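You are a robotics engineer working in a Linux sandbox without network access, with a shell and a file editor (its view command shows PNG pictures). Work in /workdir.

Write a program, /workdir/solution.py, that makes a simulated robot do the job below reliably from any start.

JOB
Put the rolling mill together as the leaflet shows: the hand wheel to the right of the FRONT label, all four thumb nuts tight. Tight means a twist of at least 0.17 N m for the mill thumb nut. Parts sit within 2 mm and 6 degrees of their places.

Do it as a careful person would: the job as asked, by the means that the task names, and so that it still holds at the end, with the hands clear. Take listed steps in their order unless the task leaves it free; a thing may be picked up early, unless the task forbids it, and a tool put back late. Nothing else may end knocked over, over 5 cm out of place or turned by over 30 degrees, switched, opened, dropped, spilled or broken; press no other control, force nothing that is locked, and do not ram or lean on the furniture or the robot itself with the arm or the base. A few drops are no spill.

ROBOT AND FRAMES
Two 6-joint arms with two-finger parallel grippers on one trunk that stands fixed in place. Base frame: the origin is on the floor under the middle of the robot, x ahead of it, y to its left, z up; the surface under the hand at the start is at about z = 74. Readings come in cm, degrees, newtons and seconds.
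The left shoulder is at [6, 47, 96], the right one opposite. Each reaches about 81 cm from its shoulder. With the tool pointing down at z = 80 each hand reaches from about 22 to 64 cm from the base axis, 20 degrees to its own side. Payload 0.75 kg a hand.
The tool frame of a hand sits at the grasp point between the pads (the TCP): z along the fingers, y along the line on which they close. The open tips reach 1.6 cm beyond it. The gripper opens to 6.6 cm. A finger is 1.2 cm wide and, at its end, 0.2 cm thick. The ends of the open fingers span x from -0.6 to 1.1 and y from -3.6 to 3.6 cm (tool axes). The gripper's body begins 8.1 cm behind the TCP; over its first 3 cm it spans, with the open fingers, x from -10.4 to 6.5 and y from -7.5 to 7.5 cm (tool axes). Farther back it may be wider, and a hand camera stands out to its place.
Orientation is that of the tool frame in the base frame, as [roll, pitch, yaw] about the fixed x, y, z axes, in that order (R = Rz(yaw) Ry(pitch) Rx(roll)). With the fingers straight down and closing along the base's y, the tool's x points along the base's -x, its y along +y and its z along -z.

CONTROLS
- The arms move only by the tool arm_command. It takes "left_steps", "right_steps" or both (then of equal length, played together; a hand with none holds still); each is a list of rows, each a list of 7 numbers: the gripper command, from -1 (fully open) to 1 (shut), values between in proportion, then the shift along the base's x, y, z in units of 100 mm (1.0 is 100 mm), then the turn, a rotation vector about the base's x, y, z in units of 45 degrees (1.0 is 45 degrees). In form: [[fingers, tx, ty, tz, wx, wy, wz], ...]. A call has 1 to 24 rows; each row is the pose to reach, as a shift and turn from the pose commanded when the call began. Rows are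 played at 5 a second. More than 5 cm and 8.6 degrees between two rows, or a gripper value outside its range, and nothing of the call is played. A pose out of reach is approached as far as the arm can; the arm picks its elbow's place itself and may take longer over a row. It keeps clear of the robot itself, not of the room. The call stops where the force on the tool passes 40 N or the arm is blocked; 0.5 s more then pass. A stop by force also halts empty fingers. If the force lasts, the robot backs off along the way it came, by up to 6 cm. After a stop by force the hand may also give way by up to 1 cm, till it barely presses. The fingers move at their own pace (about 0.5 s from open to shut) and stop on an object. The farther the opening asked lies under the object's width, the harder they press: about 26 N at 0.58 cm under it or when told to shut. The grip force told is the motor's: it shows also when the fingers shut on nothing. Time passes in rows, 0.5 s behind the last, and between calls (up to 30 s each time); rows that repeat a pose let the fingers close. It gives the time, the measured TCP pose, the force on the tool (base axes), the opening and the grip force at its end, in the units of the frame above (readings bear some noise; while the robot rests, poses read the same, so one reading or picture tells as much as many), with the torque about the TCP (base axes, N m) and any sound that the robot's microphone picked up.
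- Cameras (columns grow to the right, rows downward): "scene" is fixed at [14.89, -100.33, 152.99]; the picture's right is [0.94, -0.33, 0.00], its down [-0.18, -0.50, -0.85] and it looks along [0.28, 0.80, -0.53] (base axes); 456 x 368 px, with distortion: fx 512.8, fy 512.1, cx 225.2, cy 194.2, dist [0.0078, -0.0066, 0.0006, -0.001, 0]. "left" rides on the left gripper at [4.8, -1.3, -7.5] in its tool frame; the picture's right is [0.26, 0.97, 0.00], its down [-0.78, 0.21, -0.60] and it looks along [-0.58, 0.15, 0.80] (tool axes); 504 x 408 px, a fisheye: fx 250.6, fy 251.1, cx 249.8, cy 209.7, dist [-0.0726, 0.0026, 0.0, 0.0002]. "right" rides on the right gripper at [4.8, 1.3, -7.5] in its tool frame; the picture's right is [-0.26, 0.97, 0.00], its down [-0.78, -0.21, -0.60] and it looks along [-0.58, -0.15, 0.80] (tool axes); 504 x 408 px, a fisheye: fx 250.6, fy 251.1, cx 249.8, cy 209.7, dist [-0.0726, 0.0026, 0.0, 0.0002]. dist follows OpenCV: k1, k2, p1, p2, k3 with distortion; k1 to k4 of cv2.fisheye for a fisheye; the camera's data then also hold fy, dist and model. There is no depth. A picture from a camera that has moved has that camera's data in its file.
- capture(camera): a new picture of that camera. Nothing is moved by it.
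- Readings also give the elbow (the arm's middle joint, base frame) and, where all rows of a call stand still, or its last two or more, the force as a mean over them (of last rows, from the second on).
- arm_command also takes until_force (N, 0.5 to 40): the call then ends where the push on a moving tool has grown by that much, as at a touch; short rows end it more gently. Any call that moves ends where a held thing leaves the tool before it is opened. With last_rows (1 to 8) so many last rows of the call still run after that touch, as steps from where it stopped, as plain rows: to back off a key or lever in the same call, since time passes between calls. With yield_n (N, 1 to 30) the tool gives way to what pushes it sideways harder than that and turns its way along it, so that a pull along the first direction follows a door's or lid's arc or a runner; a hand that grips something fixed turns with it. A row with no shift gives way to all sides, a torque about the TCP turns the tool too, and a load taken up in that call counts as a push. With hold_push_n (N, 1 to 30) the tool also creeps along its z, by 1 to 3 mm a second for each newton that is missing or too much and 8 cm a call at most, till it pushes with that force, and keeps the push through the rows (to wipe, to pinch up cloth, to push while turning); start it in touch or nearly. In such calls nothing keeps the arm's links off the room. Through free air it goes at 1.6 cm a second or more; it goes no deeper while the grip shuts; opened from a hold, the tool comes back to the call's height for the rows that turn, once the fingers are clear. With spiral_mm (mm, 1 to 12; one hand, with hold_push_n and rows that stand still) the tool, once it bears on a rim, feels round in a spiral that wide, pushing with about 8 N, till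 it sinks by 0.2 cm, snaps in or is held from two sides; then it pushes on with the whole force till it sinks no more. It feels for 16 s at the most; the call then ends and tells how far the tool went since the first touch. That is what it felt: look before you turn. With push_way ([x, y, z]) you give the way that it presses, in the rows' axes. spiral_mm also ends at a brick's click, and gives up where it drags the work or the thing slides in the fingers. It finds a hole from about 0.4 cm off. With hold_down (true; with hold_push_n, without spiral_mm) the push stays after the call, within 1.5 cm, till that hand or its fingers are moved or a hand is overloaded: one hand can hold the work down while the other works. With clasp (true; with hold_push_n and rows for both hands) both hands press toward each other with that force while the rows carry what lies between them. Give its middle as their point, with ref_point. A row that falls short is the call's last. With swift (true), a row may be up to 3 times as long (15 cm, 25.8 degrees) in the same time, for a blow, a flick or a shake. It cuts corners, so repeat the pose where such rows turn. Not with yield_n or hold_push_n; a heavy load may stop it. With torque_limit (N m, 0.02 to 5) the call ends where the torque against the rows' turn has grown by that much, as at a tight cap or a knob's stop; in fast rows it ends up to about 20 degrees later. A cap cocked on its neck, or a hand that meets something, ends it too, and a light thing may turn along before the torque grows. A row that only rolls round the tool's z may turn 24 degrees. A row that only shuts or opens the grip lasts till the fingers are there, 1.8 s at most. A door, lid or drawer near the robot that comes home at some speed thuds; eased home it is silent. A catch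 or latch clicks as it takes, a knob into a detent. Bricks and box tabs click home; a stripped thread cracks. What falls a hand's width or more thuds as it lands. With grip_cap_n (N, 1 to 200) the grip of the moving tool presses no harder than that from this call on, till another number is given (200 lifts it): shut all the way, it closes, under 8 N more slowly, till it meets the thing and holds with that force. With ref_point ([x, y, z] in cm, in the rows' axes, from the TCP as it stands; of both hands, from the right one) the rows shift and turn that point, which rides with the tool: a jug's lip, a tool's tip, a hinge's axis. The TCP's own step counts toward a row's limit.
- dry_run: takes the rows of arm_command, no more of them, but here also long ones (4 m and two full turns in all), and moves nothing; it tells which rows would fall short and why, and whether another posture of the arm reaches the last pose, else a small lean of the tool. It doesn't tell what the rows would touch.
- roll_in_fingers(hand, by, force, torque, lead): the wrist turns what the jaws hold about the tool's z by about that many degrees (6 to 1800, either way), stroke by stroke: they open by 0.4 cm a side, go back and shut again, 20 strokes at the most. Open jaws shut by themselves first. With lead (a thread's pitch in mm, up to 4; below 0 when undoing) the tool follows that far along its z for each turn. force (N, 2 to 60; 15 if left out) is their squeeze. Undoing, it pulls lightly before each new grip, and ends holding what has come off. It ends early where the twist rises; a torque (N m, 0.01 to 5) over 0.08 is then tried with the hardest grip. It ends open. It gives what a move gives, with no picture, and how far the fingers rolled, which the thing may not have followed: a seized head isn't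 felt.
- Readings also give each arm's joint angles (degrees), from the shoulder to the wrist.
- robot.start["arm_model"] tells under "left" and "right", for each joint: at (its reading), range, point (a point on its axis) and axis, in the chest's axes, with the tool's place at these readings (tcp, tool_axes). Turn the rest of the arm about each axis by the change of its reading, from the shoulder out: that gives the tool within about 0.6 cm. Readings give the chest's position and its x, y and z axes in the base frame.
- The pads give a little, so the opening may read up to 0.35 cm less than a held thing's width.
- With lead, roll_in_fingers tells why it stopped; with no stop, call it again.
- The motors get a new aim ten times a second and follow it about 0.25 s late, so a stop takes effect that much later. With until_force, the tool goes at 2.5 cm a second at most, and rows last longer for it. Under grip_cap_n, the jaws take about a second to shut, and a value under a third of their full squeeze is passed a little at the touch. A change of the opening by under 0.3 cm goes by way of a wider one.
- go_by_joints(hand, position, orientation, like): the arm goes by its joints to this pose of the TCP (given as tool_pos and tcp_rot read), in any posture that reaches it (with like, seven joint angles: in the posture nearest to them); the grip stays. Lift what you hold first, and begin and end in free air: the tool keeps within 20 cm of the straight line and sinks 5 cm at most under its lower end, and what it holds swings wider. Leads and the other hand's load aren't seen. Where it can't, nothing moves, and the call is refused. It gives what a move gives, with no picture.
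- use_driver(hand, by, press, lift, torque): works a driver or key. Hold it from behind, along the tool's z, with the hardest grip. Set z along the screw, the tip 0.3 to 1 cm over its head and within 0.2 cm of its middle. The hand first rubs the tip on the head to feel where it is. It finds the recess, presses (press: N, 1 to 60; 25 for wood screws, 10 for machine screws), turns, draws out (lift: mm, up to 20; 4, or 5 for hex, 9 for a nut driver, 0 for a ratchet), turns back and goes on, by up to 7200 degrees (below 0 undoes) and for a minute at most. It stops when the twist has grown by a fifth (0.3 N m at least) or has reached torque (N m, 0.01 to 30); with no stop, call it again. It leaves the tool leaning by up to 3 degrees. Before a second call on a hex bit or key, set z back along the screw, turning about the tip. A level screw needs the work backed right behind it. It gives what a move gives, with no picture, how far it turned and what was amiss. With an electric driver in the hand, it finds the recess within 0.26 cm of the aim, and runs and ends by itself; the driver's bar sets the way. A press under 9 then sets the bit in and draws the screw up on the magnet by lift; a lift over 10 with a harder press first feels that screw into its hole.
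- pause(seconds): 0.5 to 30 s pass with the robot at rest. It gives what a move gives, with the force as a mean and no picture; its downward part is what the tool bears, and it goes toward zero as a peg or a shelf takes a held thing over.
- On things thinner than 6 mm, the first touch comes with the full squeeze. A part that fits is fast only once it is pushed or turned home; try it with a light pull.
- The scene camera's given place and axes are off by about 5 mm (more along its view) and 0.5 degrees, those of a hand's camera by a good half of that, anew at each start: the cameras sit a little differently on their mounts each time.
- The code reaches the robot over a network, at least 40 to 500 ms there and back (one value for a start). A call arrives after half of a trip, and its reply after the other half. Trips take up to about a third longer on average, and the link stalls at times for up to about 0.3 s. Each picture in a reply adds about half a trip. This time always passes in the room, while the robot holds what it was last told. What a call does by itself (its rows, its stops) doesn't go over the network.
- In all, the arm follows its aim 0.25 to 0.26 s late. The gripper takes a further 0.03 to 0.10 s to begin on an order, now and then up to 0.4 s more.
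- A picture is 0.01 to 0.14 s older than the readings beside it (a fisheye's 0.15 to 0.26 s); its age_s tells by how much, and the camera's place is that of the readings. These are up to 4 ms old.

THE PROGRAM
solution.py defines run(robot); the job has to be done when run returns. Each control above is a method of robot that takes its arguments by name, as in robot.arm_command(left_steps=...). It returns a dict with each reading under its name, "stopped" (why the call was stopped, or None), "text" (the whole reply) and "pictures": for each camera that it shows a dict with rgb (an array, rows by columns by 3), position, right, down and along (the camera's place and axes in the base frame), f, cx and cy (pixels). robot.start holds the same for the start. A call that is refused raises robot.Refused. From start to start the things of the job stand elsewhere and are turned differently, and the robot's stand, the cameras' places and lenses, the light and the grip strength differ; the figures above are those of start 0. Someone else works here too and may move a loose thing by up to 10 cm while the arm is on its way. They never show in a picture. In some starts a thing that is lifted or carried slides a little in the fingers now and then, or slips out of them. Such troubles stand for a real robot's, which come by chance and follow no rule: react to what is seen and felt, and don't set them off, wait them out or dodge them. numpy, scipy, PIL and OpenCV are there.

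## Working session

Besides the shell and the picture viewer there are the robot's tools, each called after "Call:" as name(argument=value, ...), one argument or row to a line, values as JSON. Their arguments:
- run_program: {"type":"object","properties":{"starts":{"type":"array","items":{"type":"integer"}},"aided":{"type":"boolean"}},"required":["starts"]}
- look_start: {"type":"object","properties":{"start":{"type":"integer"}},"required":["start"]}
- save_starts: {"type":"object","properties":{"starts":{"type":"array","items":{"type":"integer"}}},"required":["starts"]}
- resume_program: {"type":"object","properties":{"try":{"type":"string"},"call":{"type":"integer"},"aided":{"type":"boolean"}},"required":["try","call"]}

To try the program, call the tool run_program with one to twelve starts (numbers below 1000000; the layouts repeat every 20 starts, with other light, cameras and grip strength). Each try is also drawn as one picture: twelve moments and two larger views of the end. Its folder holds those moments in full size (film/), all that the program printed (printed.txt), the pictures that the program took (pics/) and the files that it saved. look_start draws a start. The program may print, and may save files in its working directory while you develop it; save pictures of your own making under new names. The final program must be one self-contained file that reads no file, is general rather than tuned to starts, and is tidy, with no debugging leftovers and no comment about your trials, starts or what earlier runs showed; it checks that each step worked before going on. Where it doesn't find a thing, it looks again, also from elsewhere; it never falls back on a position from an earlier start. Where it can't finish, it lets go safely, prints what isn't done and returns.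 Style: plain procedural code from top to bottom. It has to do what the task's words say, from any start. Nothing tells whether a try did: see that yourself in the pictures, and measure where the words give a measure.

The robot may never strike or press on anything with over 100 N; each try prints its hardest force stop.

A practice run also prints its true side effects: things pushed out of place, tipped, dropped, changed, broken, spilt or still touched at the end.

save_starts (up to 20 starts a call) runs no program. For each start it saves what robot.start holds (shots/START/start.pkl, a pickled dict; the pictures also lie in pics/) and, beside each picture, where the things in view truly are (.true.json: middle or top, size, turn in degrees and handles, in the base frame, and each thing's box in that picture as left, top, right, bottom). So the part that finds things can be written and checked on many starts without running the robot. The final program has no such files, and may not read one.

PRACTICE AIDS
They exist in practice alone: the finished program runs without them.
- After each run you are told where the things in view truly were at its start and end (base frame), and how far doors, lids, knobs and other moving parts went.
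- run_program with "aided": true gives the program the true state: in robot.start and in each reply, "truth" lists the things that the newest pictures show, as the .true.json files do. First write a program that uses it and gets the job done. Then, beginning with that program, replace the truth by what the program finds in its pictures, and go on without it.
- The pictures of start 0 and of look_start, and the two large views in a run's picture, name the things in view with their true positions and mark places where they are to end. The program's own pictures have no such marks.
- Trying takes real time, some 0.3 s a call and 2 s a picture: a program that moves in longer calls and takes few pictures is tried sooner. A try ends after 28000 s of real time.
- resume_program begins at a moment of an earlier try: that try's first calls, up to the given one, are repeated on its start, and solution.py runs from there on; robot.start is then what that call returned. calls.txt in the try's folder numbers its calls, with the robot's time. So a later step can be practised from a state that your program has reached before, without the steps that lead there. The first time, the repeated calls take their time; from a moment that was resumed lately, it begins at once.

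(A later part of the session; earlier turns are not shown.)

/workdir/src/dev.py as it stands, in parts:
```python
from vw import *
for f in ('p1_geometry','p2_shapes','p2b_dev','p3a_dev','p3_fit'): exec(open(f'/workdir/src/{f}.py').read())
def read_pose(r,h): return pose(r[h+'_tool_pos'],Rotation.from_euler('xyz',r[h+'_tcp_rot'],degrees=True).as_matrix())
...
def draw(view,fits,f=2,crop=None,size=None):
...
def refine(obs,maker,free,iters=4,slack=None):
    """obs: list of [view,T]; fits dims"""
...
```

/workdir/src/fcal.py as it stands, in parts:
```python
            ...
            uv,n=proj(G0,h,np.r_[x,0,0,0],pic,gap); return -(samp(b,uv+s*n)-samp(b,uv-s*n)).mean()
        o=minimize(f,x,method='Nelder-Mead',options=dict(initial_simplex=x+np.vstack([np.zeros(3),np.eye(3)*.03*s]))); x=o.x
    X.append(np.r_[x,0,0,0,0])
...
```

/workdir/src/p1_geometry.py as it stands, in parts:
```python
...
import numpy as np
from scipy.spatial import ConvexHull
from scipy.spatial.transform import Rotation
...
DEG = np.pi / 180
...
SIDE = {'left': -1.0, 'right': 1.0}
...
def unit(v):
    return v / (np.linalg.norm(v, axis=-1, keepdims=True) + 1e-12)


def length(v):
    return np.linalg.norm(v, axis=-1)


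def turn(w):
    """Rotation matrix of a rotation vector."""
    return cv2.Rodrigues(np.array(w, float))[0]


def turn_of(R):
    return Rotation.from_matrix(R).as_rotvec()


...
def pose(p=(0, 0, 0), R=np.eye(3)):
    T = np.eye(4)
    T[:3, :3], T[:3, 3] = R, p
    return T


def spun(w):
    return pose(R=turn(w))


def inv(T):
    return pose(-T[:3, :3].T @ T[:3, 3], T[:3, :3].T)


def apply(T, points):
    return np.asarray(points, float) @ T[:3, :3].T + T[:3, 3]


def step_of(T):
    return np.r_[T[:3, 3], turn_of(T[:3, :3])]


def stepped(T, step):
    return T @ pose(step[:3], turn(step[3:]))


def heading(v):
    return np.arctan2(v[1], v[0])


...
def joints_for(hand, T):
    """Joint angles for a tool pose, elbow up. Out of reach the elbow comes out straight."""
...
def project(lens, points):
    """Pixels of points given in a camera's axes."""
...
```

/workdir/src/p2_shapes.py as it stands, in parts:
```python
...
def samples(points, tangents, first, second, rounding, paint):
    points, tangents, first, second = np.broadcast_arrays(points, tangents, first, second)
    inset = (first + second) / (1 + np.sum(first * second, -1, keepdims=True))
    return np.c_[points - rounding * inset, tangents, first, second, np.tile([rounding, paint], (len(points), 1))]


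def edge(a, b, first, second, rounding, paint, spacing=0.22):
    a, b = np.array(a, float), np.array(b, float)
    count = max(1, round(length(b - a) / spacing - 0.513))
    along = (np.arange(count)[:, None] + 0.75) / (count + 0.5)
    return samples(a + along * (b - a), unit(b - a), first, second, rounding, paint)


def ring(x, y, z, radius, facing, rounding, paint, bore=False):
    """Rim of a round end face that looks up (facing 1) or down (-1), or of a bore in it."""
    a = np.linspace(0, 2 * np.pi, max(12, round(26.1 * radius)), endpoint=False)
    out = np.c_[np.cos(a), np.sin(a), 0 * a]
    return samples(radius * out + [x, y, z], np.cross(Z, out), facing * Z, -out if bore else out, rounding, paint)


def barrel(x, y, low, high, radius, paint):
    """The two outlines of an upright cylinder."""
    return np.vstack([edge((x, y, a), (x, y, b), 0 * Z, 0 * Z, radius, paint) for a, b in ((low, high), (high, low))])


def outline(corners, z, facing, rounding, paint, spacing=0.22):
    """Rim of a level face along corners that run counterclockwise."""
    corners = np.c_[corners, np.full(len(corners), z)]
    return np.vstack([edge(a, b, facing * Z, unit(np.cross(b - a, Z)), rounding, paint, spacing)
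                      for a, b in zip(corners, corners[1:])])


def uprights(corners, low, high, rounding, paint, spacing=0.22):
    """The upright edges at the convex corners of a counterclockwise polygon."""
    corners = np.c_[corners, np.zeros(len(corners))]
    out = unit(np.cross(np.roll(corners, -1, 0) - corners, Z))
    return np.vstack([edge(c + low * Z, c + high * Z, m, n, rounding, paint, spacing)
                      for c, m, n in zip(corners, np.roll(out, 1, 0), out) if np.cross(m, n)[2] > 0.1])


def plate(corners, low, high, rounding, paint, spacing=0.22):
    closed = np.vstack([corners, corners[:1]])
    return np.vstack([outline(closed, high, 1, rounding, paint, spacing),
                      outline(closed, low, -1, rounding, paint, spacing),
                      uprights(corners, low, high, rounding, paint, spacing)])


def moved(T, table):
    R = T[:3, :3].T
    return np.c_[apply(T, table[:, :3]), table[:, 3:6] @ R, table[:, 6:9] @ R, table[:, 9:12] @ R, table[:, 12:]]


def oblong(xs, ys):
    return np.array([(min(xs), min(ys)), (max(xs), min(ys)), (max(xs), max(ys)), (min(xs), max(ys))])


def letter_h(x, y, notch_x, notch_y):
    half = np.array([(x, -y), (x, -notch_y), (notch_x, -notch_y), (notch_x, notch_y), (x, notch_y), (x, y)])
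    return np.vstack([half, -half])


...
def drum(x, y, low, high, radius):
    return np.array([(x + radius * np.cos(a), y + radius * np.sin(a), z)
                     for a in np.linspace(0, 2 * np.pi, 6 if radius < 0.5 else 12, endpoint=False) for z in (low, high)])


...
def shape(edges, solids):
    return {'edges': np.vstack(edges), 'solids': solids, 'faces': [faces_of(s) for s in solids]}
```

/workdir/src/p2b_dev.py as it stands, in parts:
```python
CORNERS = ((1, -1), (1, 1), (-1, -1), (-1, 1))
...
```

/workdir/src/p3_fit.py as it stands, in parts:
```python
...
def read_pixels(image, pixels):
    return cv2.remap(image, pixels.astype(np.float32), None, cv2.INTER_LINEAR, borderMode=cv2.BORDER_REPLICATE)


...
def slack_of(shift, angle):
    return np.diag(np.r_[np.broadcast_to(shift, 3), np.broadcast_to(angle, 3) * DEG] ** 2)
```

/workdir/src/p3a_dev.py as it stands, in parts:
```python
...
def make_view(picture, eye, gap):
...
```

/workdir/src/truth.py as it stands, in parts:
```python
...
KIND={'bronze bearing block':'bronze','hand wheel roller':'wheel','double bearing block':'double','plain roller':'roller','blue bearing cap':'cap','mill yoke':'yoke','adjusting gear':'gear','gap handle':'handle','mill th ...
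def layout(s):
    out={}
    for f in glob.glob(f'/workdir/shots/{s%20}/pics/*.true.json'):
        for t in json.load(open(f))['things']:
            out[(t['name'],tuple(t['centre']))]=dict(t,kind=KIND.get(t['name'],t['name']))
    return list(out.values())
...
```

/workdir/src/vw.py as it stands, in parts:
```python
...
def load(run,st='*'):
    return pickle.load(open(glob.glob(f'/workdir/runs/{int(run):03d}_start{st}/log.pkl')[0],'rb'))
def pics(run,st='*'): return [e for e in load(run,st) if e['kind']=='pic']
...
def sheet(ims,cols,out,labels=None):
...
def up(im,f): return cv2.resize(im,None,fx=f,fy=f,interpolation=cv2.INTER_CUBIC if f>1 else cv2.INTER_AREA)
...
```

View /workdir/v/a.png

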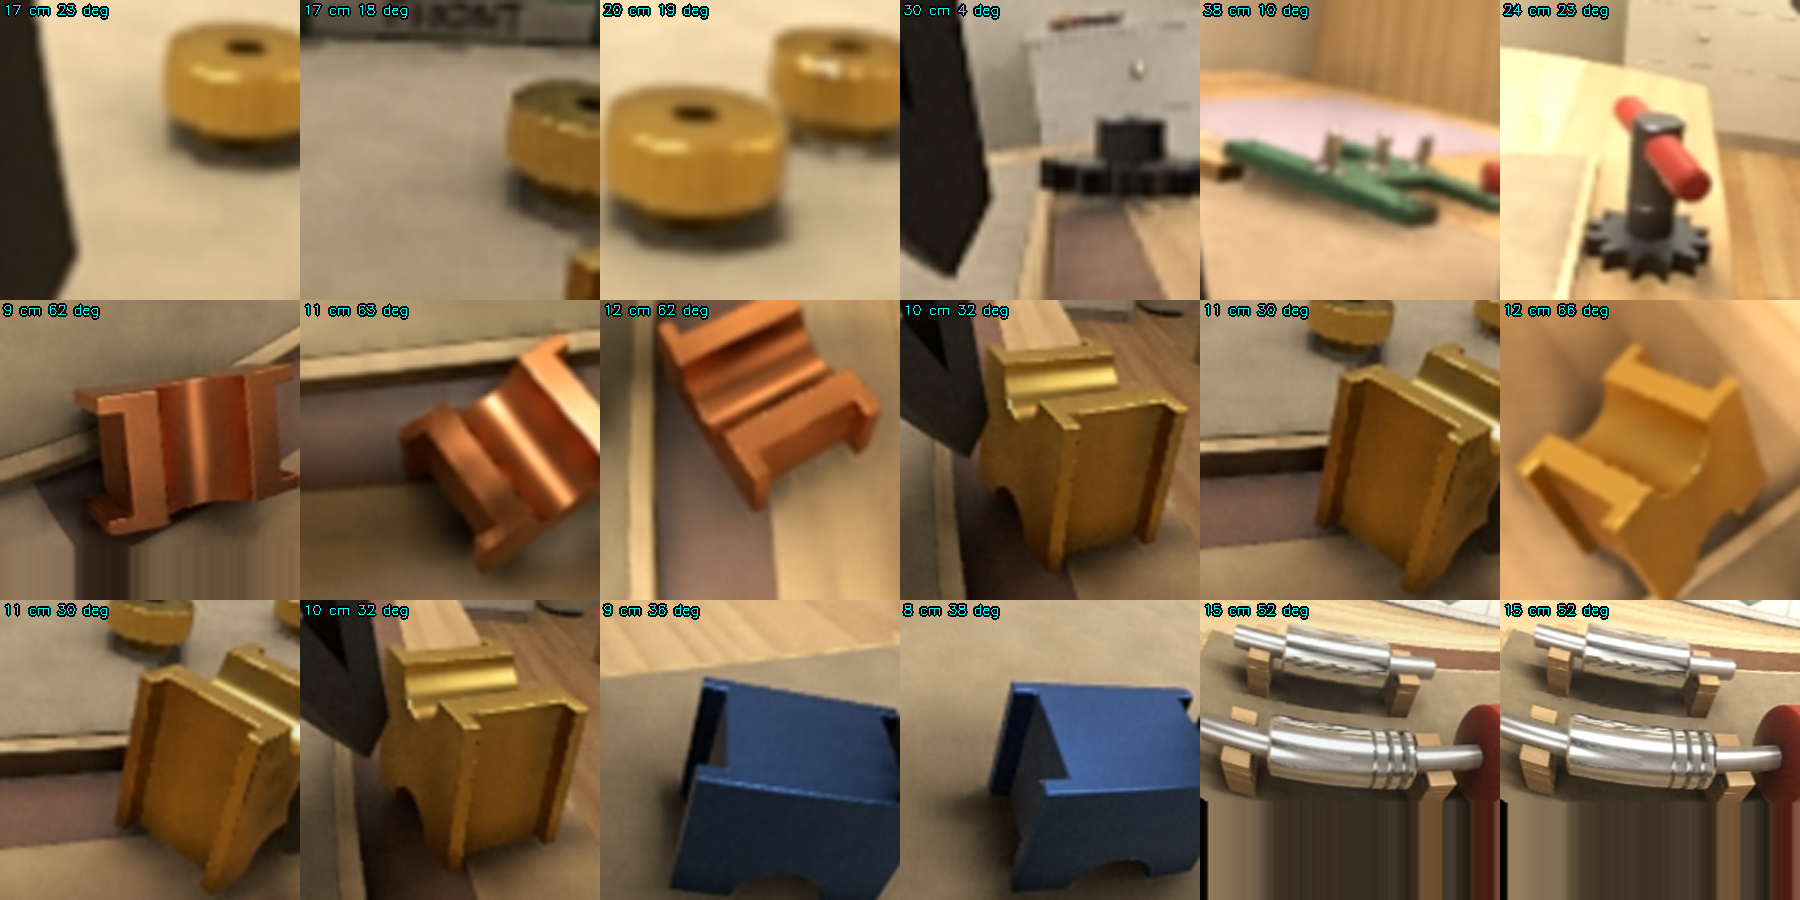

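```bash
cd /workdir/src
cat > p4_eye.py <<'E'


def finger_outline(gap):
    """Points on the edges of both fingers that the hand camera sees against the room, and their directions."""
    points, ways = [], []
    for side in (1, -1):
        for a, b, along in (((0.866, 0, 1.478), (-0.114, 0, 1.478), np.linspace(0.25, 0.75, 4)),
                            ((-0.114, 0, 1.478), (-2.725, 0.729, -5.7), np.linspace(0.05, 0.95, 24)),
                            ((1.9, 2.466, -3.7), (0.866, 0.206, 1.478), np.linspace(0.25, 0.92, 14))):
            way = np.subtract(b, a)
            points.append((a + np.outer(along, way) + gap / 2 * Y) * [1, side, 1])
            ways.append(np.tile(unit(way) * [side, 1, side], (len(along), 1)))
    return np.vstack(points), np.vstack(ways)


def calibrate_eye(hand, shots):
    """The pose of a hand camera in the tool frame, from (picture, gap) pairs that show the fingers."""
    mount = pose((4.8, 1.27 * SIDE[hand], -7.48), turn(Z * (90 + 14.85 * SIDE[hand]) * DEG) @ turn(X * -36.65 * DEG))
    points, ways = np.array([finger_outline(gap) for _, gap in shots]).swapaxes(0, 1)

    def drawn(step):
        T = inv(stepped(mount, step))
        pixels = project(shots[0][0], apply(T, points))
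        return pixels, unit(project(shots[0][0], apply(T, points + 0.01 * ways)) - pixels)[..., ::-1] * [-1, 1]

    def profiles(images, step, offsets):
        pixels, normals = drawn(step)
        lines = pixels[:, :, None] + np.array(offsets)[:, None] * normals[:, :, None]
        return np.array([read_pixels(image, line) for image, line in zip(images, lines)])

    step = np.zeros(6)
    for blur in (10, 5, 2):
        masks = [cv2.GaussianBlur(np.clip((p['rgb'].max(2) - 60.0) / 50, 0, 1), (0, 0), blur) for p, _ in shots]
        step[:3] = minimize(lambda s: np.diff(profiles(masks, np.r_[s, 0, 0, 0], (blur, -blur))).mean(), step[:3],
                            method='Nelder-Mead',
                            options={'initial_simplex': step[:3] + 0.03 * blur * np.eye(4, 3), 'xatol': 0.01}).x
    greys = [cv2.GaussianBlur(p['rgb'].mean(2), (0, 0), 0.7) for p, _ in shots]
    for reach in (8, 5, 3, 2):
        offsets = np.arange(-reach - 1, reach + 1.1, 0.25)
        grey = profiles(greys, step, offsets)
        rise = grey[..., 4:] - grey[..., :-4]
        near = abs(np.arange(rise.shape[2]) - rise.argmax(2)[..., None]) < 6
        weight = np.maximum(rise - 0.6 * rise.max(2, keepdims=True), 0) * near + 1e-9
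        pixels, normals = drawn(step)
        found = pixels + (weight @ offsets[2:-2] / weight.sum(2))[..., None] * normals
        sharp = rise.max(2) > 20
        step = least_squares(lambda s: np.r_[np.sum((drawn(s)[0] - found) * normals, 2)[sharp], s[3:] / (0.7 * DEG)],
                             step, loss='cauchy', f_scale=0.6).x
    return stepped(mount, step)
E
sed -i 's/^from scipy.spatial import ConvexHull/from scipy.optimize import least_squares, minimize\nfrom scipy.spatial import ConvexHull/' p1_geometry.py
sed -i "s/'p3a_dev','p3_fit')/'p3a_dev','p3_fit','p4_eye')/" dev.py
cat >> p2b_dev.py <<'E'
def nut_shape(R=1.175,h=1.4,low=-0.2,bore=.3,cr=.75,r=.08):
    return shape([ring(0,0,h/2,R,1,r,BRASS),ring(0,0,low,R,-1,r,BRASS),barrel(0,0,low,h/2,R,BRASS),ring(0,0,h/2,bore,1,0,ANY,True),ring(0,0,-h/2,cr,-1,.03,BRASS)],[drum(0,0,low,h/2,R),drum(0,0,-h/2,low,cr)])
def teeth(n,root,tip,wr,wt):
    return np.vstack([apply(spun(Z*2*np.pi*k/n),[(root,-wr,0),(tip,-wt,0),(tip,wt,0),(root,wr,0)])[:,:2] for k in range(n)])
def gear_shape(tip=2.66,root=2.05,wr=.3,wt=.09,disc=-.2,hub=.95,bore=.38,h=2.0,r=.04):
    t=teeth(16,root,tip,wr,wt); c=np.vstack([t,t[:1]])
    return shape([outline(c,disc,1,.02,IRON,.3),uprights(t,-h/2,disc,.02,IRON,.5),outline(c,-h/2,-1,.02,IRON,.5),ring(0,0,h/2,hub,1,r,ANY),barrel(0,0,disc,h/2,hub,ANY),ring(0,0,disc,hub,1,0,ANY),ring(0,0,h/2,bore,1,0,ANY,True)],[drum(0,0,-h/2,disc,2.05),drum(0,0,disc,h/2,hub)]+
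       [np.array([(*p,z) for p in np.vstack([t[4*k:4*k+4],-t[4*k:4*k+4]]) for z in (-h/2,disc)]) for k in range(8)])
def handle_shape(L=3.4,tip=2.06,root=1.45,wr=.28,wt=.08,disc=-1.6,post=.75,bar=.45,bz=1.8,h=4.8,r=.08,ph=0.0):
    t=apply(spun(Z*ph),np.c_[teeth(12,root,tip,wr,wt),np.zeros(48)])[:,:2]; c=np.vstack([t,t[:1]]); B=pose((0,0,bz),turn(Y*np.pi/2))
    return shape([outline(c,disc,1,.02,IRON,.3),uprights(t,-h/2,disc,.02,IRON,.5),outline(c,-h/2,-1,.02,IRON,.5),ring(0,0,h/2,post,1,r,IRON),barrel(0,0,disc,h/2,post,IRON),
       moved(B,np.vstack([barrel(0,0,-L,L,bar,RED),ring(0,0,L,bar,1,r,RED),ring(0,0,-L,bar,-1,r,RED)]))],[drum(0,0,-h/2,disc,1.45),drum(0,0,disc,h/2,post),apply(B,drum(0,0,-L,L,bar))]+
       [np.array([(*p,z) for p in np.vstack([t[4*k:4*k+4],-t[4*k:4*k+4]]) for z in (-h/2,disc)]) for k in range(6)])
def yoke_shape(x=5.4,y=5.4,nx=1.2,ny=3.0,low=-1.35,top=-.35,hx=4.3,hy=4.2,hole=.36,py=4.2,wr=.85,wz=-.15,pin=.3,pz=1.35,r=.06):
    plan=letter_h(y,x,nx,ny)[::-1,::-1]*[1,1]; plan=letter_h(x,y,nx,ny)
    edges=[plate(plan,low,top,r,GREEN,.4)]+[ring(i*hx,j*hy,top,hole,1,0,ANY,True) for i,j in CORNERS]
    solids=[box((-nx,nx),(-y,y),(low,top))]+[box((-x,x),(j*ny,j*y),(low,top)) for j in (1,-1)]
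    for j in (-1,0,1):
        edges+=[ring(0,j*py,wz,wr,1,.02,STEEL),barrel(0,j*py,wz,pz,pin,STEEL),ring(0,j*py,pz,pin,1,.08,STEEL)]; solids+=[drum(0,j*py,top,wz,wr),drum(0,j*py,wz,pz,pin)]
    return shape(edges,solids)
def spindle(steps):
    B=spun(X*-np.pi/2)
    return shape([moved(B,np.vstack([barrel(0,0,a,b,R,p),ring(0,0,b,R,1,r,p),ring(0,0,a,R,-1,r,p)])) for a,b,R,r,p in steps],[apply(B,drum(0,0,a,b,R)) for a,b,R,r,p in steps])
def roller_shape(L=5.8,b=2.8,R=1.5,n=.7,r=.08): return spindle([(-L,L,n,r,STEEL),(-b,b,R,r,STEEL)])
def wheel_shape(L=5.8,b=2.8,b2=2.8,R=1.5,n=.7,w0=6.4,w1=7.6,W=2.8,r=.08,rw=.2): return spindle([(-w0-.3,L,n,r,STEEL),(-b2,b,R,r,STEEL),(-w1,-w0,W,rw,RED)])
MAKERS=dict(bronze=bronze_shape,double=double_shape,cap=cap_shape,nut=nut_shape,gear=gear_shape,handle=handle_shape,yoke=yoke_shape,roller=roller_shape,wheel=wheel_shape)
E
cat > t5.py <<'E'
from dev import *; from truth import KIND
import time
old=pickle.load(open('eyes.pkl','rb'))
for st in (25,47):
    for h in SIDE:
        t=time.time(); e=calibrate_eye(h,[(p['pic'],p['r'][h+'_finger_gap']) for p in pics(7,st) if p['h']==h and p['tag']=='finger'][:4]); print(step_of(inv(old[st,h])@e)*[10,10,10,57,57,57],time.time()-t)
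OBS={k:[] for k in MAKERS}; F={k:m() for k,m in MAKERS.items()}
for st in (24,31,38):
    for h in SIDE:
        P=[p for p in pics(10,st) if p['h']==h]
        eye=calibrate_eye(h,[(p['pic'],p['r'][h+'_finger_gap']) for p in P if p['tag']=='finger'])
        for p in P[4:]:
            k=p['tag']; t=p['thing']
            if t['tilt']>45: continue
            view=make_view(p['pic'],eye,p['r'][h+'_finger_gap']); C=inv(read_pose(p['r'],h)@eye); best=None
            yaw=t['yaw']*DEG+(0 if k in('gear','handle') else np.pi/2); c=np.array(t['centre'])+(k=='wheel')*.9*Y
            for dy in ((0,np.pi/2) if k=='yoke' else (0,np.pi/16) if k=='gear' else (0,)):
                G=C@pose(c,turn(Z*(yaw+dy)))
                for o in [(0,0),(.8,0),(-.8,0),(0,.8),(0,-.8)]:
                    r=fit(view,F[k],G,slack_of((1,1,.5),(3+t['tilt']*(k not in('wheel','roller')),)*2+(4,)),reaches=(14,10,7,4,3,2),start=G@pose((*o,0)))
                    if best is None or r['score']>best['score']: best=r
            OBS[k].append((p['pic'],eye,p['r'][h+'_finger_gap'],best['pose'],best['score']))
for k in OBS: print(k,np.array([o[4] for o in OBS[k]]))
pickle.dump(OBS,open('m3.pkl','wb'))
E
rm m1.pkl; time python t5.py
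```

```text
[-0.01  0.02 -0.04  0.01  0.   -0.  ] 0.7788727283477783
[ 0.01  0.04 -0.06  0.02 -0.   -0.  ] 0.6973707675933838
[-0.    0.03 -0.03  0.01  0.   -0.  ] 0.5769364833831787
[-0.    0.01 -0.02  0.    0.    0.  ] 0.8941905498504639
bronze [0.44 0.43 0.42 0.46 0.62 0.49 0.44 0.5  0.52 0.37 0.58 0.53 0.5  0.38 0.58]
double [0.54 0.49 0.45 0.39 0.47 0.22 0.49 0.01 0.01 0.03 0.02 0.02 0.02 0.02 0.02 0.49 0.44 0.61 0.5 ]
cap [0.35 0.09 0.09 0.08 0.64 0.47 0.6  0.55 0.69]
nut [0.56 0.56 0.67 0.61 0.63 0.62 0.68 0.64 0.69 0.6  0.59 0.75 0.79 0.61 0.64 0.58 0.63 0.52 0.56 0.54 0.52 0.55 0.7  0.6  0.6  0.65 0.65 0.57 0.52 0.61]
gear [0.37 0.42 0.42 0.29 0.45 0.35 0.34 0.56 0.43 0.5  0.22 0.49 0.55 0.23 0.46 0.5  0.43 0.52]
handle [0.36 0.43 0.41 0.34 0.38 0.34 0.31 0.39 0.39]
yoke [0.6  0.61 0.58 0.62 0.56 0.59 0.57 0.62 0.6  0.54]
roller [0.49 0.66 0.64 0.5  0.54]
wheel [0.51 0.55 0.63 0.59 0.57 0.59 0.56 0.57 0.56 0.39 0.48 0.52 0.62 0.51 0.5 ]
real	1m9.122s
user	0m36.373s
sys	0m1.681s
```

```bash
cd /workdir/src && cat > t6.py <<'E'
from dev import *
OBS=pickle.load(open('m3.pkl','rb')); ims=[]
FREE=dict(bronze='h y nx ny gr go r',double='h y nx ny gr go r',cap='h y nx ny gr go r',nut='low bore r',gear='root wr wt disc hub bore',handle='tip root wr wt disc post bar bz ph r',yoke='y nx ny low hx hy hole py wr wz pin pz r',roller='b R n r',wheel='L b2 R n w0 w1 b rw')
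for k in sys.argv[1:] or OBS:
    o=sorted(OBS[k],key=lambda o:-o[4]); o=[[make_view(*a[:3]),a[3]] for a in o if a[4]>.3][:12]
    print(k,end=' '); par=refine(o,MAKERS[k],FREE[k].split(),7); f=MAKERS[k](**par)
    for v,T in o[:2]: ims.append(draw(v,[fit(v,f,T,slack_of(1,10),reaches=(2,))],crop=6,size=330))
sheet(ims,6,'a.png')
E
export OMP_NUM_THREADS=1 OPENBLAS_NUM_THREADS=1; time python t6.py
```

```text
bronze 0.559 h=1.590(0.024) y=1.256(0.006) nx=1.321(0.007) ny=0.960(0.012) gr=0.742(0.010) go=0.001(0.021) r=0.015(0.027)
double 0.557 h=3.127(0.027) y=1.261(0.006) nx=1.324(0.007) ny=0.973(0.010) gr=0.753(0.009) go=0.026(0.020) r=-0.000(0.022)
cap 0.659 h=2.388(0.028) y=1.261(0.008) nx=1.327(0.007) ny=0.991(0.016) gr=0.777(0.027) go=0.045(0.040) r=-0.051(0.035)
nut 0.68 low=-0.214(0.038) bore=0.295(0.005) r=0.073(0.035)
gear 0.523 root=2.102(0.008) wr=0.317(0.018) wt=0.090(0.016) disc=-0.211(0.015) hub=1.003(0.004) bore=0.413(0.005)
handle 0.596 tip=2.036(0.014) root=1.485(0.019) wr=0.320(0.046) wt=0.088(0.040) disc=-1.628(0.046) post=0.802(0.005) bar=0.535(0.003) bz=1.556(0.020) ph=-0.000(0.005) r=0.220(0.029)
yoke 0.759 y=5.405(0.008) nx=1.485(0.006) ny=3.028(0.009) low=-1.062(0.023) hx=4.319(0.008) hy=4.222(0.009) hole=0.354(0.004) py=4.219(0.008) wr=0.893(0.003) wz=-0.134(0.015) pin=0.337(0.004) pz=1.543(0.018) r=-0.037(0.021)
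roller 0.627 b=2.872(0.009) R=1.492(0.011) n=0.696(0.007) r=0.227(0.074)
wheel 0.594 L=5.824(0.085) b2=2.882(0.082) R=1.514(0.006) n=0.699(0.004) w0=6.467(0.085) w1=7.545(0.083) b=2.871(0.083) rw=0.071(0.040)
real	0m36.671s
user	0m19.651s
sys	0m1.108s
```

View /workdir/v/a.png

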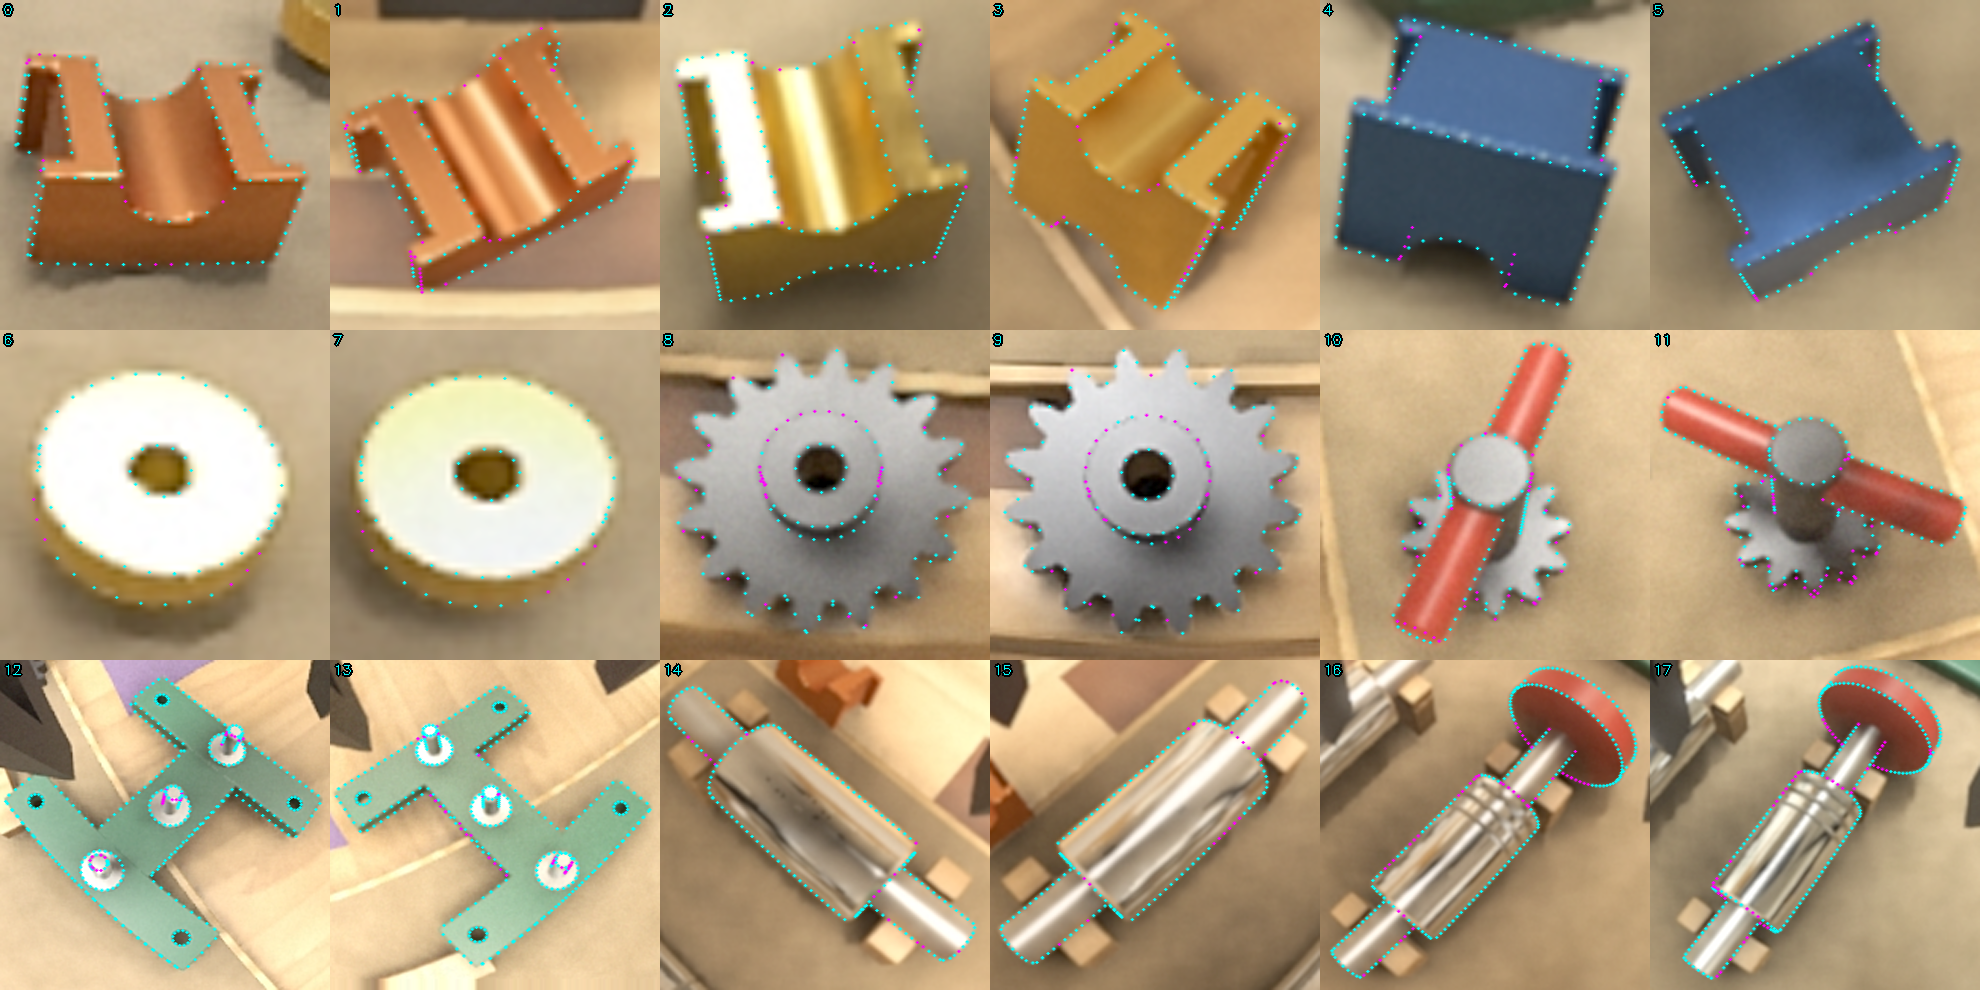

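```bash
cd /workdir/src
cat > p2c_parts.py <<'E'


CORNERS = ((1, -1), (1, 1), (-1, -1), (-1, 1))
STUDS = [(4.3 * i, 4.2 * j) for i, j in CORNERS]
POST_TOP, STUD_TOP, PIN_TOP = 10.5, 12.7, 13.2


def frame_shape():
    edges = [plate(oblong((-6.25, 6.25), (-7.5, 7.5)), 0, 1.2, 0.25, GREEN, 0.6)]
    solids = [box((-6.25, 6.25), (-7.5, 7.5), (0, 1.2))]
    for (i, j), stud in zip(CORNERS, STUDS):
        xs, ys = (1.4 * i, 5.3 * i), (3.3 * j, 5.1 * j)
        post = oblong(xs, ys)
        rising = uprights(post, 1.2, POST_TOP, 0.08, GREEN, 0.5)
        edges += [outline(np.vstack([post, post[:1]]), POST_TOP, 1, 0.08, GREEN, 0.3),
                  rising[(abs(rising[:, 0]) > 3) | (rising[:, 2] > 3.7)],
                  edge((-1.4, ys[i > 0], 3.3), (1.4, ys[i > 0], 3.3), Z, i * j * Y, 0.08, GREEN, 0.4),
                  barrel(*stud, POST_TOP, STUD_TOP, 0.28, STEEL), ring(*stud, STUD_TOP, 0.28, 1, 0.08, STEEL)]
        solids += [box(xs, ys, (0, POST_TOP)), drum(*stud, POST_TOP, STUD_TOP, 0.28)]
    return shape(edges, solids + [box((-1.4, 1.4), (3.3 * j, 5.1 * j), (0, 3.3)) for j in (-1, 1)])


def block_shape(paint, height, grooves):
    """A bearing block, grooved in its top (1), its bottom (-1) or both."""
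    top, plan, groove = height / 2, letter_h(1.7, 1.26, 1.325, 0.97), 0.75
    edges = [uprights(plan, -top, top, 0.01, paint)]
    for facing in (1, -1):
        if facing in grooves:
            land = np.vstack([(groove, -1.26), plan[:6], (groove, 1.26), (groove, -1.26)])
            a = np.linspace(0.2, np.pi - 0.2, 9)
            out = np.c_[np.cos(a), 0 * a, -facing * np.sin(a)]
            for s in (1, -1):
                edges += [outline(s * land, facing * top, facing, 0.01, paint),
                          samples(groove * out + [0, 1.26 * s, facing * top], np.cross(Y, out), s * Y, -out, 0.01, paint)]
        else:
            edges.append(outline(np.vstack([plan, plan[:1]]), facing * top, facing, 0.01, paint))
    solids = [box((-groove, groove), (-1.26, 1.26), [f * (top - groove * (f in grooves)) for f in (-1, 1)])]
    solids += [box((s * groove, s * 1.325), (-1.26, 1.26), (-top, top)) for s in (1, -1)]
    return shape(edges, solids + [box((1.325 * i, 1.7 * i), (0.97 * j, 1.26 * j), (-top, top)) for i, j in CORNERS])


def rod(T, low, high, radius, rounding, paint):
    """Edges and solid of a cylinder along the z axis of T."""
    edges = [barrel(0, 0, low, high, radius, paint), ring(0, 0, high, radius, 1, rounding, paint),
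             ring(0, 0, low, radius, -1, rounding, paint)]
    return moved(T, np.vstack(edges)), apply(T, drum(0, 0, low, high, radius))


def roller_shape(with_wheel):
    steps = [(-6.8 if with_wheel else -5.8, 5.8, 0.7, 0.1, STEEL), (-2.88, 2.88, 1.5, 0.15, STEEL)]
    steps += [(-7.56, -6.48, 2.8, 0.1, RED)] * with_wheel
    return shape(*zip(*[rod(spun(-90 * DEG * X), *step) for step in steps]))


def cog(teeth, low):
    """Edges and solids of a toothed disc."""
    root, tip = 0.15 * teeth - 0.3, 0.15 * teeth + 0.25
    tooth = [(root, -0.32, 0), (tip, -0.09, 0), (tip, 0.09, 0), (root, 0.32, 0)]
    rim = np.vstack([apply(spun(Z * 2 * np.pi * k / teeth), tooth)[:, :2] for k in range(teeth)])
    bars = [np.array([(*s * p, z) for p in rim[k:k + 4] for s in (1, -1) for z in (low, low + 0.8)])
            for k in range(0, 2 * teeth, 4)]
    return [plate(rim, low, low + 0.8, 0.02, IRON, 0.3)], [drum(0, 0, low, low + 0.8, root)] + bars


def gear_shape():
    edges, solids = cog(16, -1.0)
    edges += [ring(0, 0, 1.0, 1.0, 1, 0.04, ANY), barrel(0, 0, -0.2, 1.0, 1.0, ANY), ring(0, 0, -0.2, 1.0, 1, 0, ANY),
              ring(0, 0, 1.0, 0.41, 1, 0, ANY, bore=True)]
    return shape(edges, solids + [drum(0, 0, -0.2, 1.0, 1.0)])


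def handle_shape():
    edges, solids = cog(12, -2.4)
    bar_edges, bar = rod(pose(1.56 * Z, turn(90 * DEG * Y)), -3.4, 3.4, 0.535, 0.2, RED)
    edges += [ring(0, 0, 2.4, 0.8, 1, 0.2, IRON), barrel(0, 0, -1.6, 2.4, 0.8, IRON), bar_edges]
    return shape(edges, solids + [drum(0, 0, -1.6, 2.4, 0.8), bar])


def yoke_shape():
    edges = [plate(letter_h(5.4, 5.4, 1.49, 3.02), -1.35, -0.65, 0.01, GREEN, 0.4)]
    edges += [ring(*stud, -0.65, 0.355, 1, 0, ANY, bore=True) for stud in STUDS]
    solids = [box((-1.49, 1.49), (-5.4, 5.4), (-1.35, -0.65))]
    solids += [box((-5.4, 5.4), (3.02 * j, 5.4 * j), (-1.35, -0.65)) for j in (1, -1)]
    for y in (-4.2, 0, 4.2):
        edges += [ring(0, y, -0.44, 0.89, 1, 0.02, STEEL), barrel(0, y, -0.44, 1.28, 0.34, STEEL),
                  ring(0, y, 1.28, 0.34, 1, 0.12, STEEL)]
        solids += [drum(0, y, -0.65, -0.44, 0.89), drum(0, y, -0.44, 1.28, 0.34)]
    return shape(edges, solids)


def nut_shape():
    head_edges, head = rod(pose(), -0.2, 0.7, 1.18, 0.08, BRASS)
    edges = [head_edges, ring(0, 0, 0.7, 0.297, 1, 0, ANY, bore=True), ring(0, 0, -0.7, 0.75, -1, 0.03, BRASS)]
    return shape(edges, [head, drum(0, 0, -0.7, -0.2, 0.75)])


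SHAPES = {'frame': frame_shape(), 'bronze': block_shape(BRONZE, 1.6, (1,)), 'wheel': roller_shape(True),
          'double': block_shape(BRASS, 3.1, (1, -1)), 'roller': roller_shape(False),
          'cap': block_shape(BLUE, 2.4, (-1,)), 'yoke': yoke_shape(), 'nut': nut_shape(), 'gear': gear_shape(),
          'handle': handle_shape()}
E
cat > p5_motion.py <<'E'


# ---------------------------------------------------------------- moving the arms
# Joint angles are those of the motors. Poses are true ones, with each arm's own errors taken out.

FRICTION = np.array([0.25, 0.65, 0.4, 0.08, 0.0, 0.2]) * DEG
TIPS = np.array([0.37, 0.0, 1.4])
state = {}
arms = {}
parts = []


def read_pose(hand):
    reading = state['reading']
    return pose(reading[hand + '_tool_pos'], Rotation.from_euler('xyz', reading[hand + '_tcp_rot'], True).as_matrix())


def joints(hand):
    return joints_for(hand, read_pose(hand))


def tool_at(hand, q):
    return pose(arms[hand]['error'][6:]) @ forward(hand, q + arms[hand]['error'][:6])


def joints_at(hand, T):
    return joints_for(hand, pose(-arms[hand]['error'][6:]) @ T) - arms[hand]['error'][:6]


def tool(hand):
    return tool_at(hand, joints(hand))


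def gap_of(hand):
    return state['reading'][hand + '_finger_gap']


def within_limits(q):
    return np.all((q > JOINT_LOW) & (q < JOINT_HIGH), -1)


def hanging(hand, position, lean=0.0, spin=0.0):
    """A tool pose that points down, leaning away from the shoulder and spun about itself by so many degrees."""
    outward = turn(Z * heading(position - SHOULDER[hand]))
    return pose(position, outward @ turn(Y * (180 - lean) * DEG) @ turn(Z * spin * DEG))


def play(hand, aims, **options):
    """Sends joint aims, one a row. Tells whether all were played."""
    arm = arms[hand]
    for first in range(0, len(aims), 24):
        start, batch = forward(hand, arm['aim']), aims[first:first + 24]
        rows = [[1 - arm['gap'] / 3.3, *(T - start)[:3, 3] / 10, *turn_of(T[:3, :3] @ start[:3, :3].T) / (45 * DEG)]
                for T in (forward(hand, q) for q in batch)]
        state['reading'] = state['robot'].arm_command(**{hand + '_steps': np.array(rows).tolist()}, **options)
        arm['aim'] = batch[-1]
        if state['reading']['stopped']:
            lose_aim(hand)
            return False
    return True


def lose_aim(hand):
    """Notes that the robot has changed the commanded pose by itself."""
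    arms[hand].update(aim=joints(hand) - arms[hand]['sag'], sure=False)


def regain_aim(hand):
    """In free air, commands a known pose again."""
    arm = arms[hand]
    if not arm['sure']:
        aim = np.clip(joints(hand) - arm['sag'], JOINT_LOW, JOINT_HIGH)
        T = forward(hand, aim)
        try:
            state['reading'] = state['robot'].go_by_joints(
                hand=hand, position=T[:3, 3].tolist(), like=np.insert(aim / DEG, 2, 0).tolist(),
                orientation=Rotation.from_matrix(T[:3, :3]).as_euler('xyz', True).tolist())
        except state['robot'].Refused:
            return
        arm.update(aim=aim, sure=not state['reading']['stopped'])


def rows_between(hand, a, b, pace=4.0):
    """Joint aims from a to b that move the tool by at most pace a row."""
    count = 1
    while True:
        aims = np.linspace(a, b, count + 1)
        poses = [forward(hand, q) for q in aims]
        steps = np.array([step_of(inv(S) @ T) for S, T in zip(poses, poses[1:])])
        excess = max(length(steps[:, :3]).max() / pace, length(steps[:, 3:]).max() / (8.2 * DEG))
        if excess <= 1:
            return list(aims[1:])
        count = int(count * excess) + 1


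def follow(hand, path, pace=4.0, rest=0, free=True):
    """Moves through joint angles, aiming past each joint's sag and friction. In free air the sag is learnt."""
    arm = arms[hand]
    before = last = joints(hand)
    aims = [arm['aim']]
    for q in path:
        arm['way'] = np.where(abs(q - last) > 0.03 * DEG, np.sign(q - last), arm['way'])
        aims += rows_between(hand, aims[-1], q - arm['sag'] + FRICTION * arm['way'], pace)
        last = q
    done = play(hand, aims[1:] + aims[-1:] * rest)
    if done and free:
        after = joints(hand)
        lag = after - arm['aim']
        sliding = (after - before) * arm['way'] > 0.15 * DEG
        arm['sag'] = np.where(sliding, lag + FRICTION * arm['way'], np.clip(arm['sag'], lag - FRICTION, lag + FRICTION))
    return done


def set_gap(hand, gap, **options):
    arms[hand]['gap'] = gap
    return play(hand, [arms[hand]['aim']] * 2, **options)
E
cat > live.py <<'E'
# development loader: runs the parts in one namespace and records everything
import os,sys,pickle,time,traceback
os.environ['OMP_NUM_THREADS']=os.environ['OPENBLAS_NUM_THREADS']='1'
for f in open('/workdir/src/order.txt').read().split(): exec(compile(open(f'/workdir/src/{f}.py').read(),f'/workdir/src/{f}.py','exec'))
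cv2.setNumThreads(1)
np.set_printoptions(precision=2,suppress=True,linewidth=200)
LOG=[]; OUT=open('out.txt','w'); START=int(os.getcwd().split('start')[-1].split('_')[0]); T0=time.time()
def note(*a): print('[%d %.0fs]'%(len(LOG),time.time()-T0),*a,file=OUT,flush=True)
class Rec:
    def __init__(s,robot): s.r=robot; s.start=robot.start; s.Refused=robot.Refused
    def __getattr__(s,name):
        def f(**k):
            r=getattr(s.r,name)(**k)
            if name=='capture':
                LOG.append(dict(kind='pic',h=k['camera'],pic=r['pictures'][k['camera']],r=state['reading'],truth=r.get('truth'),tag=state.get('tag',''))); state['truth']=r.get('truth')
            else:
                LOG.append(dict(kind='move',name=name,k=k,r=r,tag=state.get('tag','')))
                extra=[l for l in r['text'].split('\n') if not l.startswith(('clock','left_','right_','chest','left joints allow','right joints allow'))]
                if r['stopped'] or extra: note('   !!',name,r['stopped'],extra)
            return r
        return f
def save(): pickle.dump(LOG,open('log.pkl','wb'))
def begin(robot):
    state.update(robot=Rec(robot),reading=robot.start)
    for hand in SIDE:
        arms[hand]={'error':np.zeros(9),'sag':np.array([0,.5,.5,0,0,0])*DEG,'way':np.zeros(6),'gap':6.6,'held':None}
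        lose_aim(hand); regain_aim(hand)
E
echo "p1_geometry p2_shapes p2c_parts p3a_dev p3_fit p4_eye p5_motion" > order.txt
cat > ../solution.py <<'E'
exec(open('/workdir/src/live.py').read())
SURVEY=[((34,42,96),-5,0),((50,42,96),0,-50),((58,27,97),15,-70),((46,27,95),-8,-20),((48,13,96),10,30),((52,9,95),25,-120),((40,8,95),0,0),((32,14,95),-10,40),((33,28,95),-12,-30)]
def run(robot):
    begin(robot)
    park={h:joints_at(h,hanging(h,np.array([34,-SIDE[h]*45,100.]),-5)) for h in SIDE}
    for h in SIDE: follow(h,[park[h]])
    for h in SIDE:
        state['tag']='finger'
        for g in (1.3,3.3,5.0):
            set_gap(h,g); state['robot'].capture(camera=h)
        arms[h]['gap']=6.6; state['tag']='survey'
        for p,lean,spin in SURVEY:
            q=joints_at(h,hanging(h,np.array(p)*[1,-SIDE[h],1.],lean,spin*SIDE[h]))
            if not within_limits(q): note('limits',q/DEG); continue
            follow(h,[q],rest=2); state['robot'].capture(camera=h); note(h,(joints(h)-q)/DEG,arms[h]['sag']/DEG,(q/DEG).round())
        follow(h,[park[h]])
    save()
E
```

```text
(no output)
```

Call:
run_program(
  starts=[22],
  aided=true,
)

```text
start 22: the program ran to its end; ended at 68 s after 54 calls; force stops 0; side effects: none; picture: runs/011_start22/film.png
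truly, at the start (base frame, cm): bronze bearing block middle [46.0, 42.3, 74.8], turned 164.0 degrees; bronze bearing block middle [72.9, 22.9, 75.3], turned -169.0 degrees; hand wheel roller middle [60.4, 28.1, 77.9], turned -90.0 degrees; double bearing block middle [37.9, 28.6, 75.5], turned 3.0 degrees; double bearing block middle [37.7, -0.3, 75.5], turned -104.0 degrees; plain roller middle [67.7, 29.0, 77.9], turned -90.0 degrees; blue bearing cap middle [62.1, 42.7, 75.2], turned -52.0 degrees; blue bearing cap middle [49.5, -0.9, 76.0], turned -74.0 degrees; mill yoke middle [65.8, -21.4, 76.5], turned -34.0 degrees; adjusting gear middle [38.3, -16.8, 75.5], turned 85.0 degrees; adjusting gear middle [45.1, -26.9, 75.0], turned -20.0 degrees; gap handle middle [53.8, -15.6, 77.2], turned -93.0 degrees; mill thumb nut middle [44.6, 15.3, 75.5], turned -113.0 degrees; mill thumb nut middle [45.0, 8.2, 75.5], turned -90.0 degrees; mill thumb nut middle [45.0, 2.4, 75.5], turned -90.0 degrees; mill thumb nut middle [43.7, -5.8, 75.5], turned 110.0 degrees
truly, at the end (base frame, cm): bronze bearing block middle [46.0, 42.3, 74.8], turned 164.0 degrees; bronze bearing block middle [72.9, 22.9, 75.3], turned -169.0 degrees; hand wheel roller middle [60.4, 28.1, 77.9], turned -90.0 degrees; double bearing block middle [37.9, 28.6, 75.5], turned 3.0 degrees; double bearing block middle [37.7, -0.3, 75.5], turned -104.0 degrees; plain roller middle [67.7, 29.0, 77.9], turned -90.0 degrees; blue bearing cap middle [62.1, 42.7, 75.2], turned -52.0 degrees; blue bearing cap middle [49.5, -0.9, 76.0], turned -74.0 degrees; mill yoke middle [65.8, -21.4, 76.5], turned -34.0 degrees; adjusting gear middle [38.3, -16.8, 75.5], turned 85.0 degrees; adjusting gear middle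 [45.1, -26.9, 75.0], turned -20.0 degrees; gap handle middle [53.8, -15.6, 77.2], turned -93.0 degrees; mill thumb nut middle [44.6, 15.3, 75.5], turned -113.0 degrees; mill thumb nut middle [45.0, 8.2, 75.5], turned -90.0 degrees; mill thumb nut middle [45.0, 2.4, 75.5], turned -90.0 degrees; mill thumb nut middle [43.7, -5.8, 75.5], turned 110.0 degrees
```

```bash
cd /workdir/src && cat ../runs/011_start22/out.txt; python -c "
from vw import *
sheet([up(p['pic']['rgb'][::-1,::-1],.62) for p in pics(11) if p['tag']=='survey'],6,'a.png')"
```

```text
[12 11s] left [ 0.13  0.66 -0.05 -0.1  -0.21  0.08] [ 0.15  0.91  0.25 -0.1   0.24  0.38] [ 10.  -7. 118.   0.  74.   0.]
[14 13s] left [-0.   -0.34  0.9   0.21 -0.48 -0.07] [ 0.14  0.58  1.15  0.11 -0.24  0.31] [  6.  18.  85.   0.  77. -50.]
[16 15s] left [ 0.45 -0.09  0.32 -0.31  0.11  0.12] [ 0.59  0.49  1.47 -0.2  -0.12  0.43] [ 21.  31.  63.  -0.  71. -70.]
[18 18s] left [-0.33  0.38 -0.44  0.22 -0.28 -0.52] [ 0.26  0.87  1.03  0.02 -0.41 -0.09] [ 27.  25.  76.   0.  87. -20.]
[20 19s] left [-0.11  0.44 -1.08 -0.04  1.2  -0.15] [ 0.15  1.32 -0.05 -0.02  0.79 -0.23] [39. 31. 64. -0. 75. 30.]
[22 23s] left [-0.04 -0.35  1.24 -0.11 -1.03  0.68] [ 0.11  0.97  1.19 -0.13 -0.24  0.45] [  40.   34.   65.    0.   56. -120.]
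[24 26s] left [-0.04  0.06 -0.45  0.11 -0.11 -0.73] [ 0.07  1.03  0.74 -0.02 -0.35 -0.28] [49. 34. 60.  0. 85.  0.]
[26 28s] left [-0.18 -0.08  0.04  0.05  0.18 -0.16] [-0.11  0.95  0.77  0.03 -0.17 -0.44] [52. 21. 83.  0. 86. 40.]
[28 30s] left [ 0.22 -0.11 -0.35 -0.09  0.13  0.69] [ 0.11  0.84  0.42  0.03 -0.04  0.24] [ 35.   6. 105.   0.  81. -30.]
[37 37s] right [ 0.4   0.36  0.18 -0.27 -0.34  0.5 ] [-0.26  0.91  0.37 -0.32 -0.08 -0.07] [ 10.  -7. 118.   0.  74.   0.]
[39 39s] right [-0.12 -0.04  0.09  0.18  0.33 -0.08] [-0.39  0.87  0.46 -0.14  0.25 -0.15] [  6.  18.  85.   0.  77. -50.]
[41 41s] right [ 0.84  0.06  0.57 -0.06 -0.07  0.28] [ 0.45  0.92  1.03 -0.2   0.18  0.12] [ 21.  31.  63.  -0.  71. -70.]
[43 43s] right [-0.35  0.31 -0.63  0.1  -0.41 -0.04] [ 0.1   1.24  0.4  -0.1  -0.23  0.08] [ 27.  25.  76.   0.  87. -20.]
[45 44s] right [ 0.16 -0.55  0.88  0.04  0.18 -0.1 ] [ 0.26  0.69  1.28 -0.06 -0.05 -0.02] [39. 31. 64. -0. 75. 30.]
[47 48s] right [-0.26  0.58 -0.47 -0.19  0.22  0.03] [-0.    1.27  0.81 -0.25  0.18  0.01] [  40.   34.   65.    0.   56. -120.]
[49 51s] right [ 0.27  0.19 -0.08  0.2  -0.51 -0.03] [ 0.26  1.46  0.72 -0.05 -0.33 -0.02] [49. 34. 60.  0. 85.  0.]
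[51 53s] right [-0.22 -0.69  0.13 -0.02 -0.01 -0.03] [ 0.05  0.77  0.85 -0.07 -0.34 -0.06] [52. 21. 83.  0. 86. 40.]
[53 55s] right [ 0.21  0.09 -0.35 -0.16  0.07  0.21] [ 0.26  0.86  0.5  -0.07 -0.27  0.15] [ 35.   6. 105.   0.  81. -30.]
```

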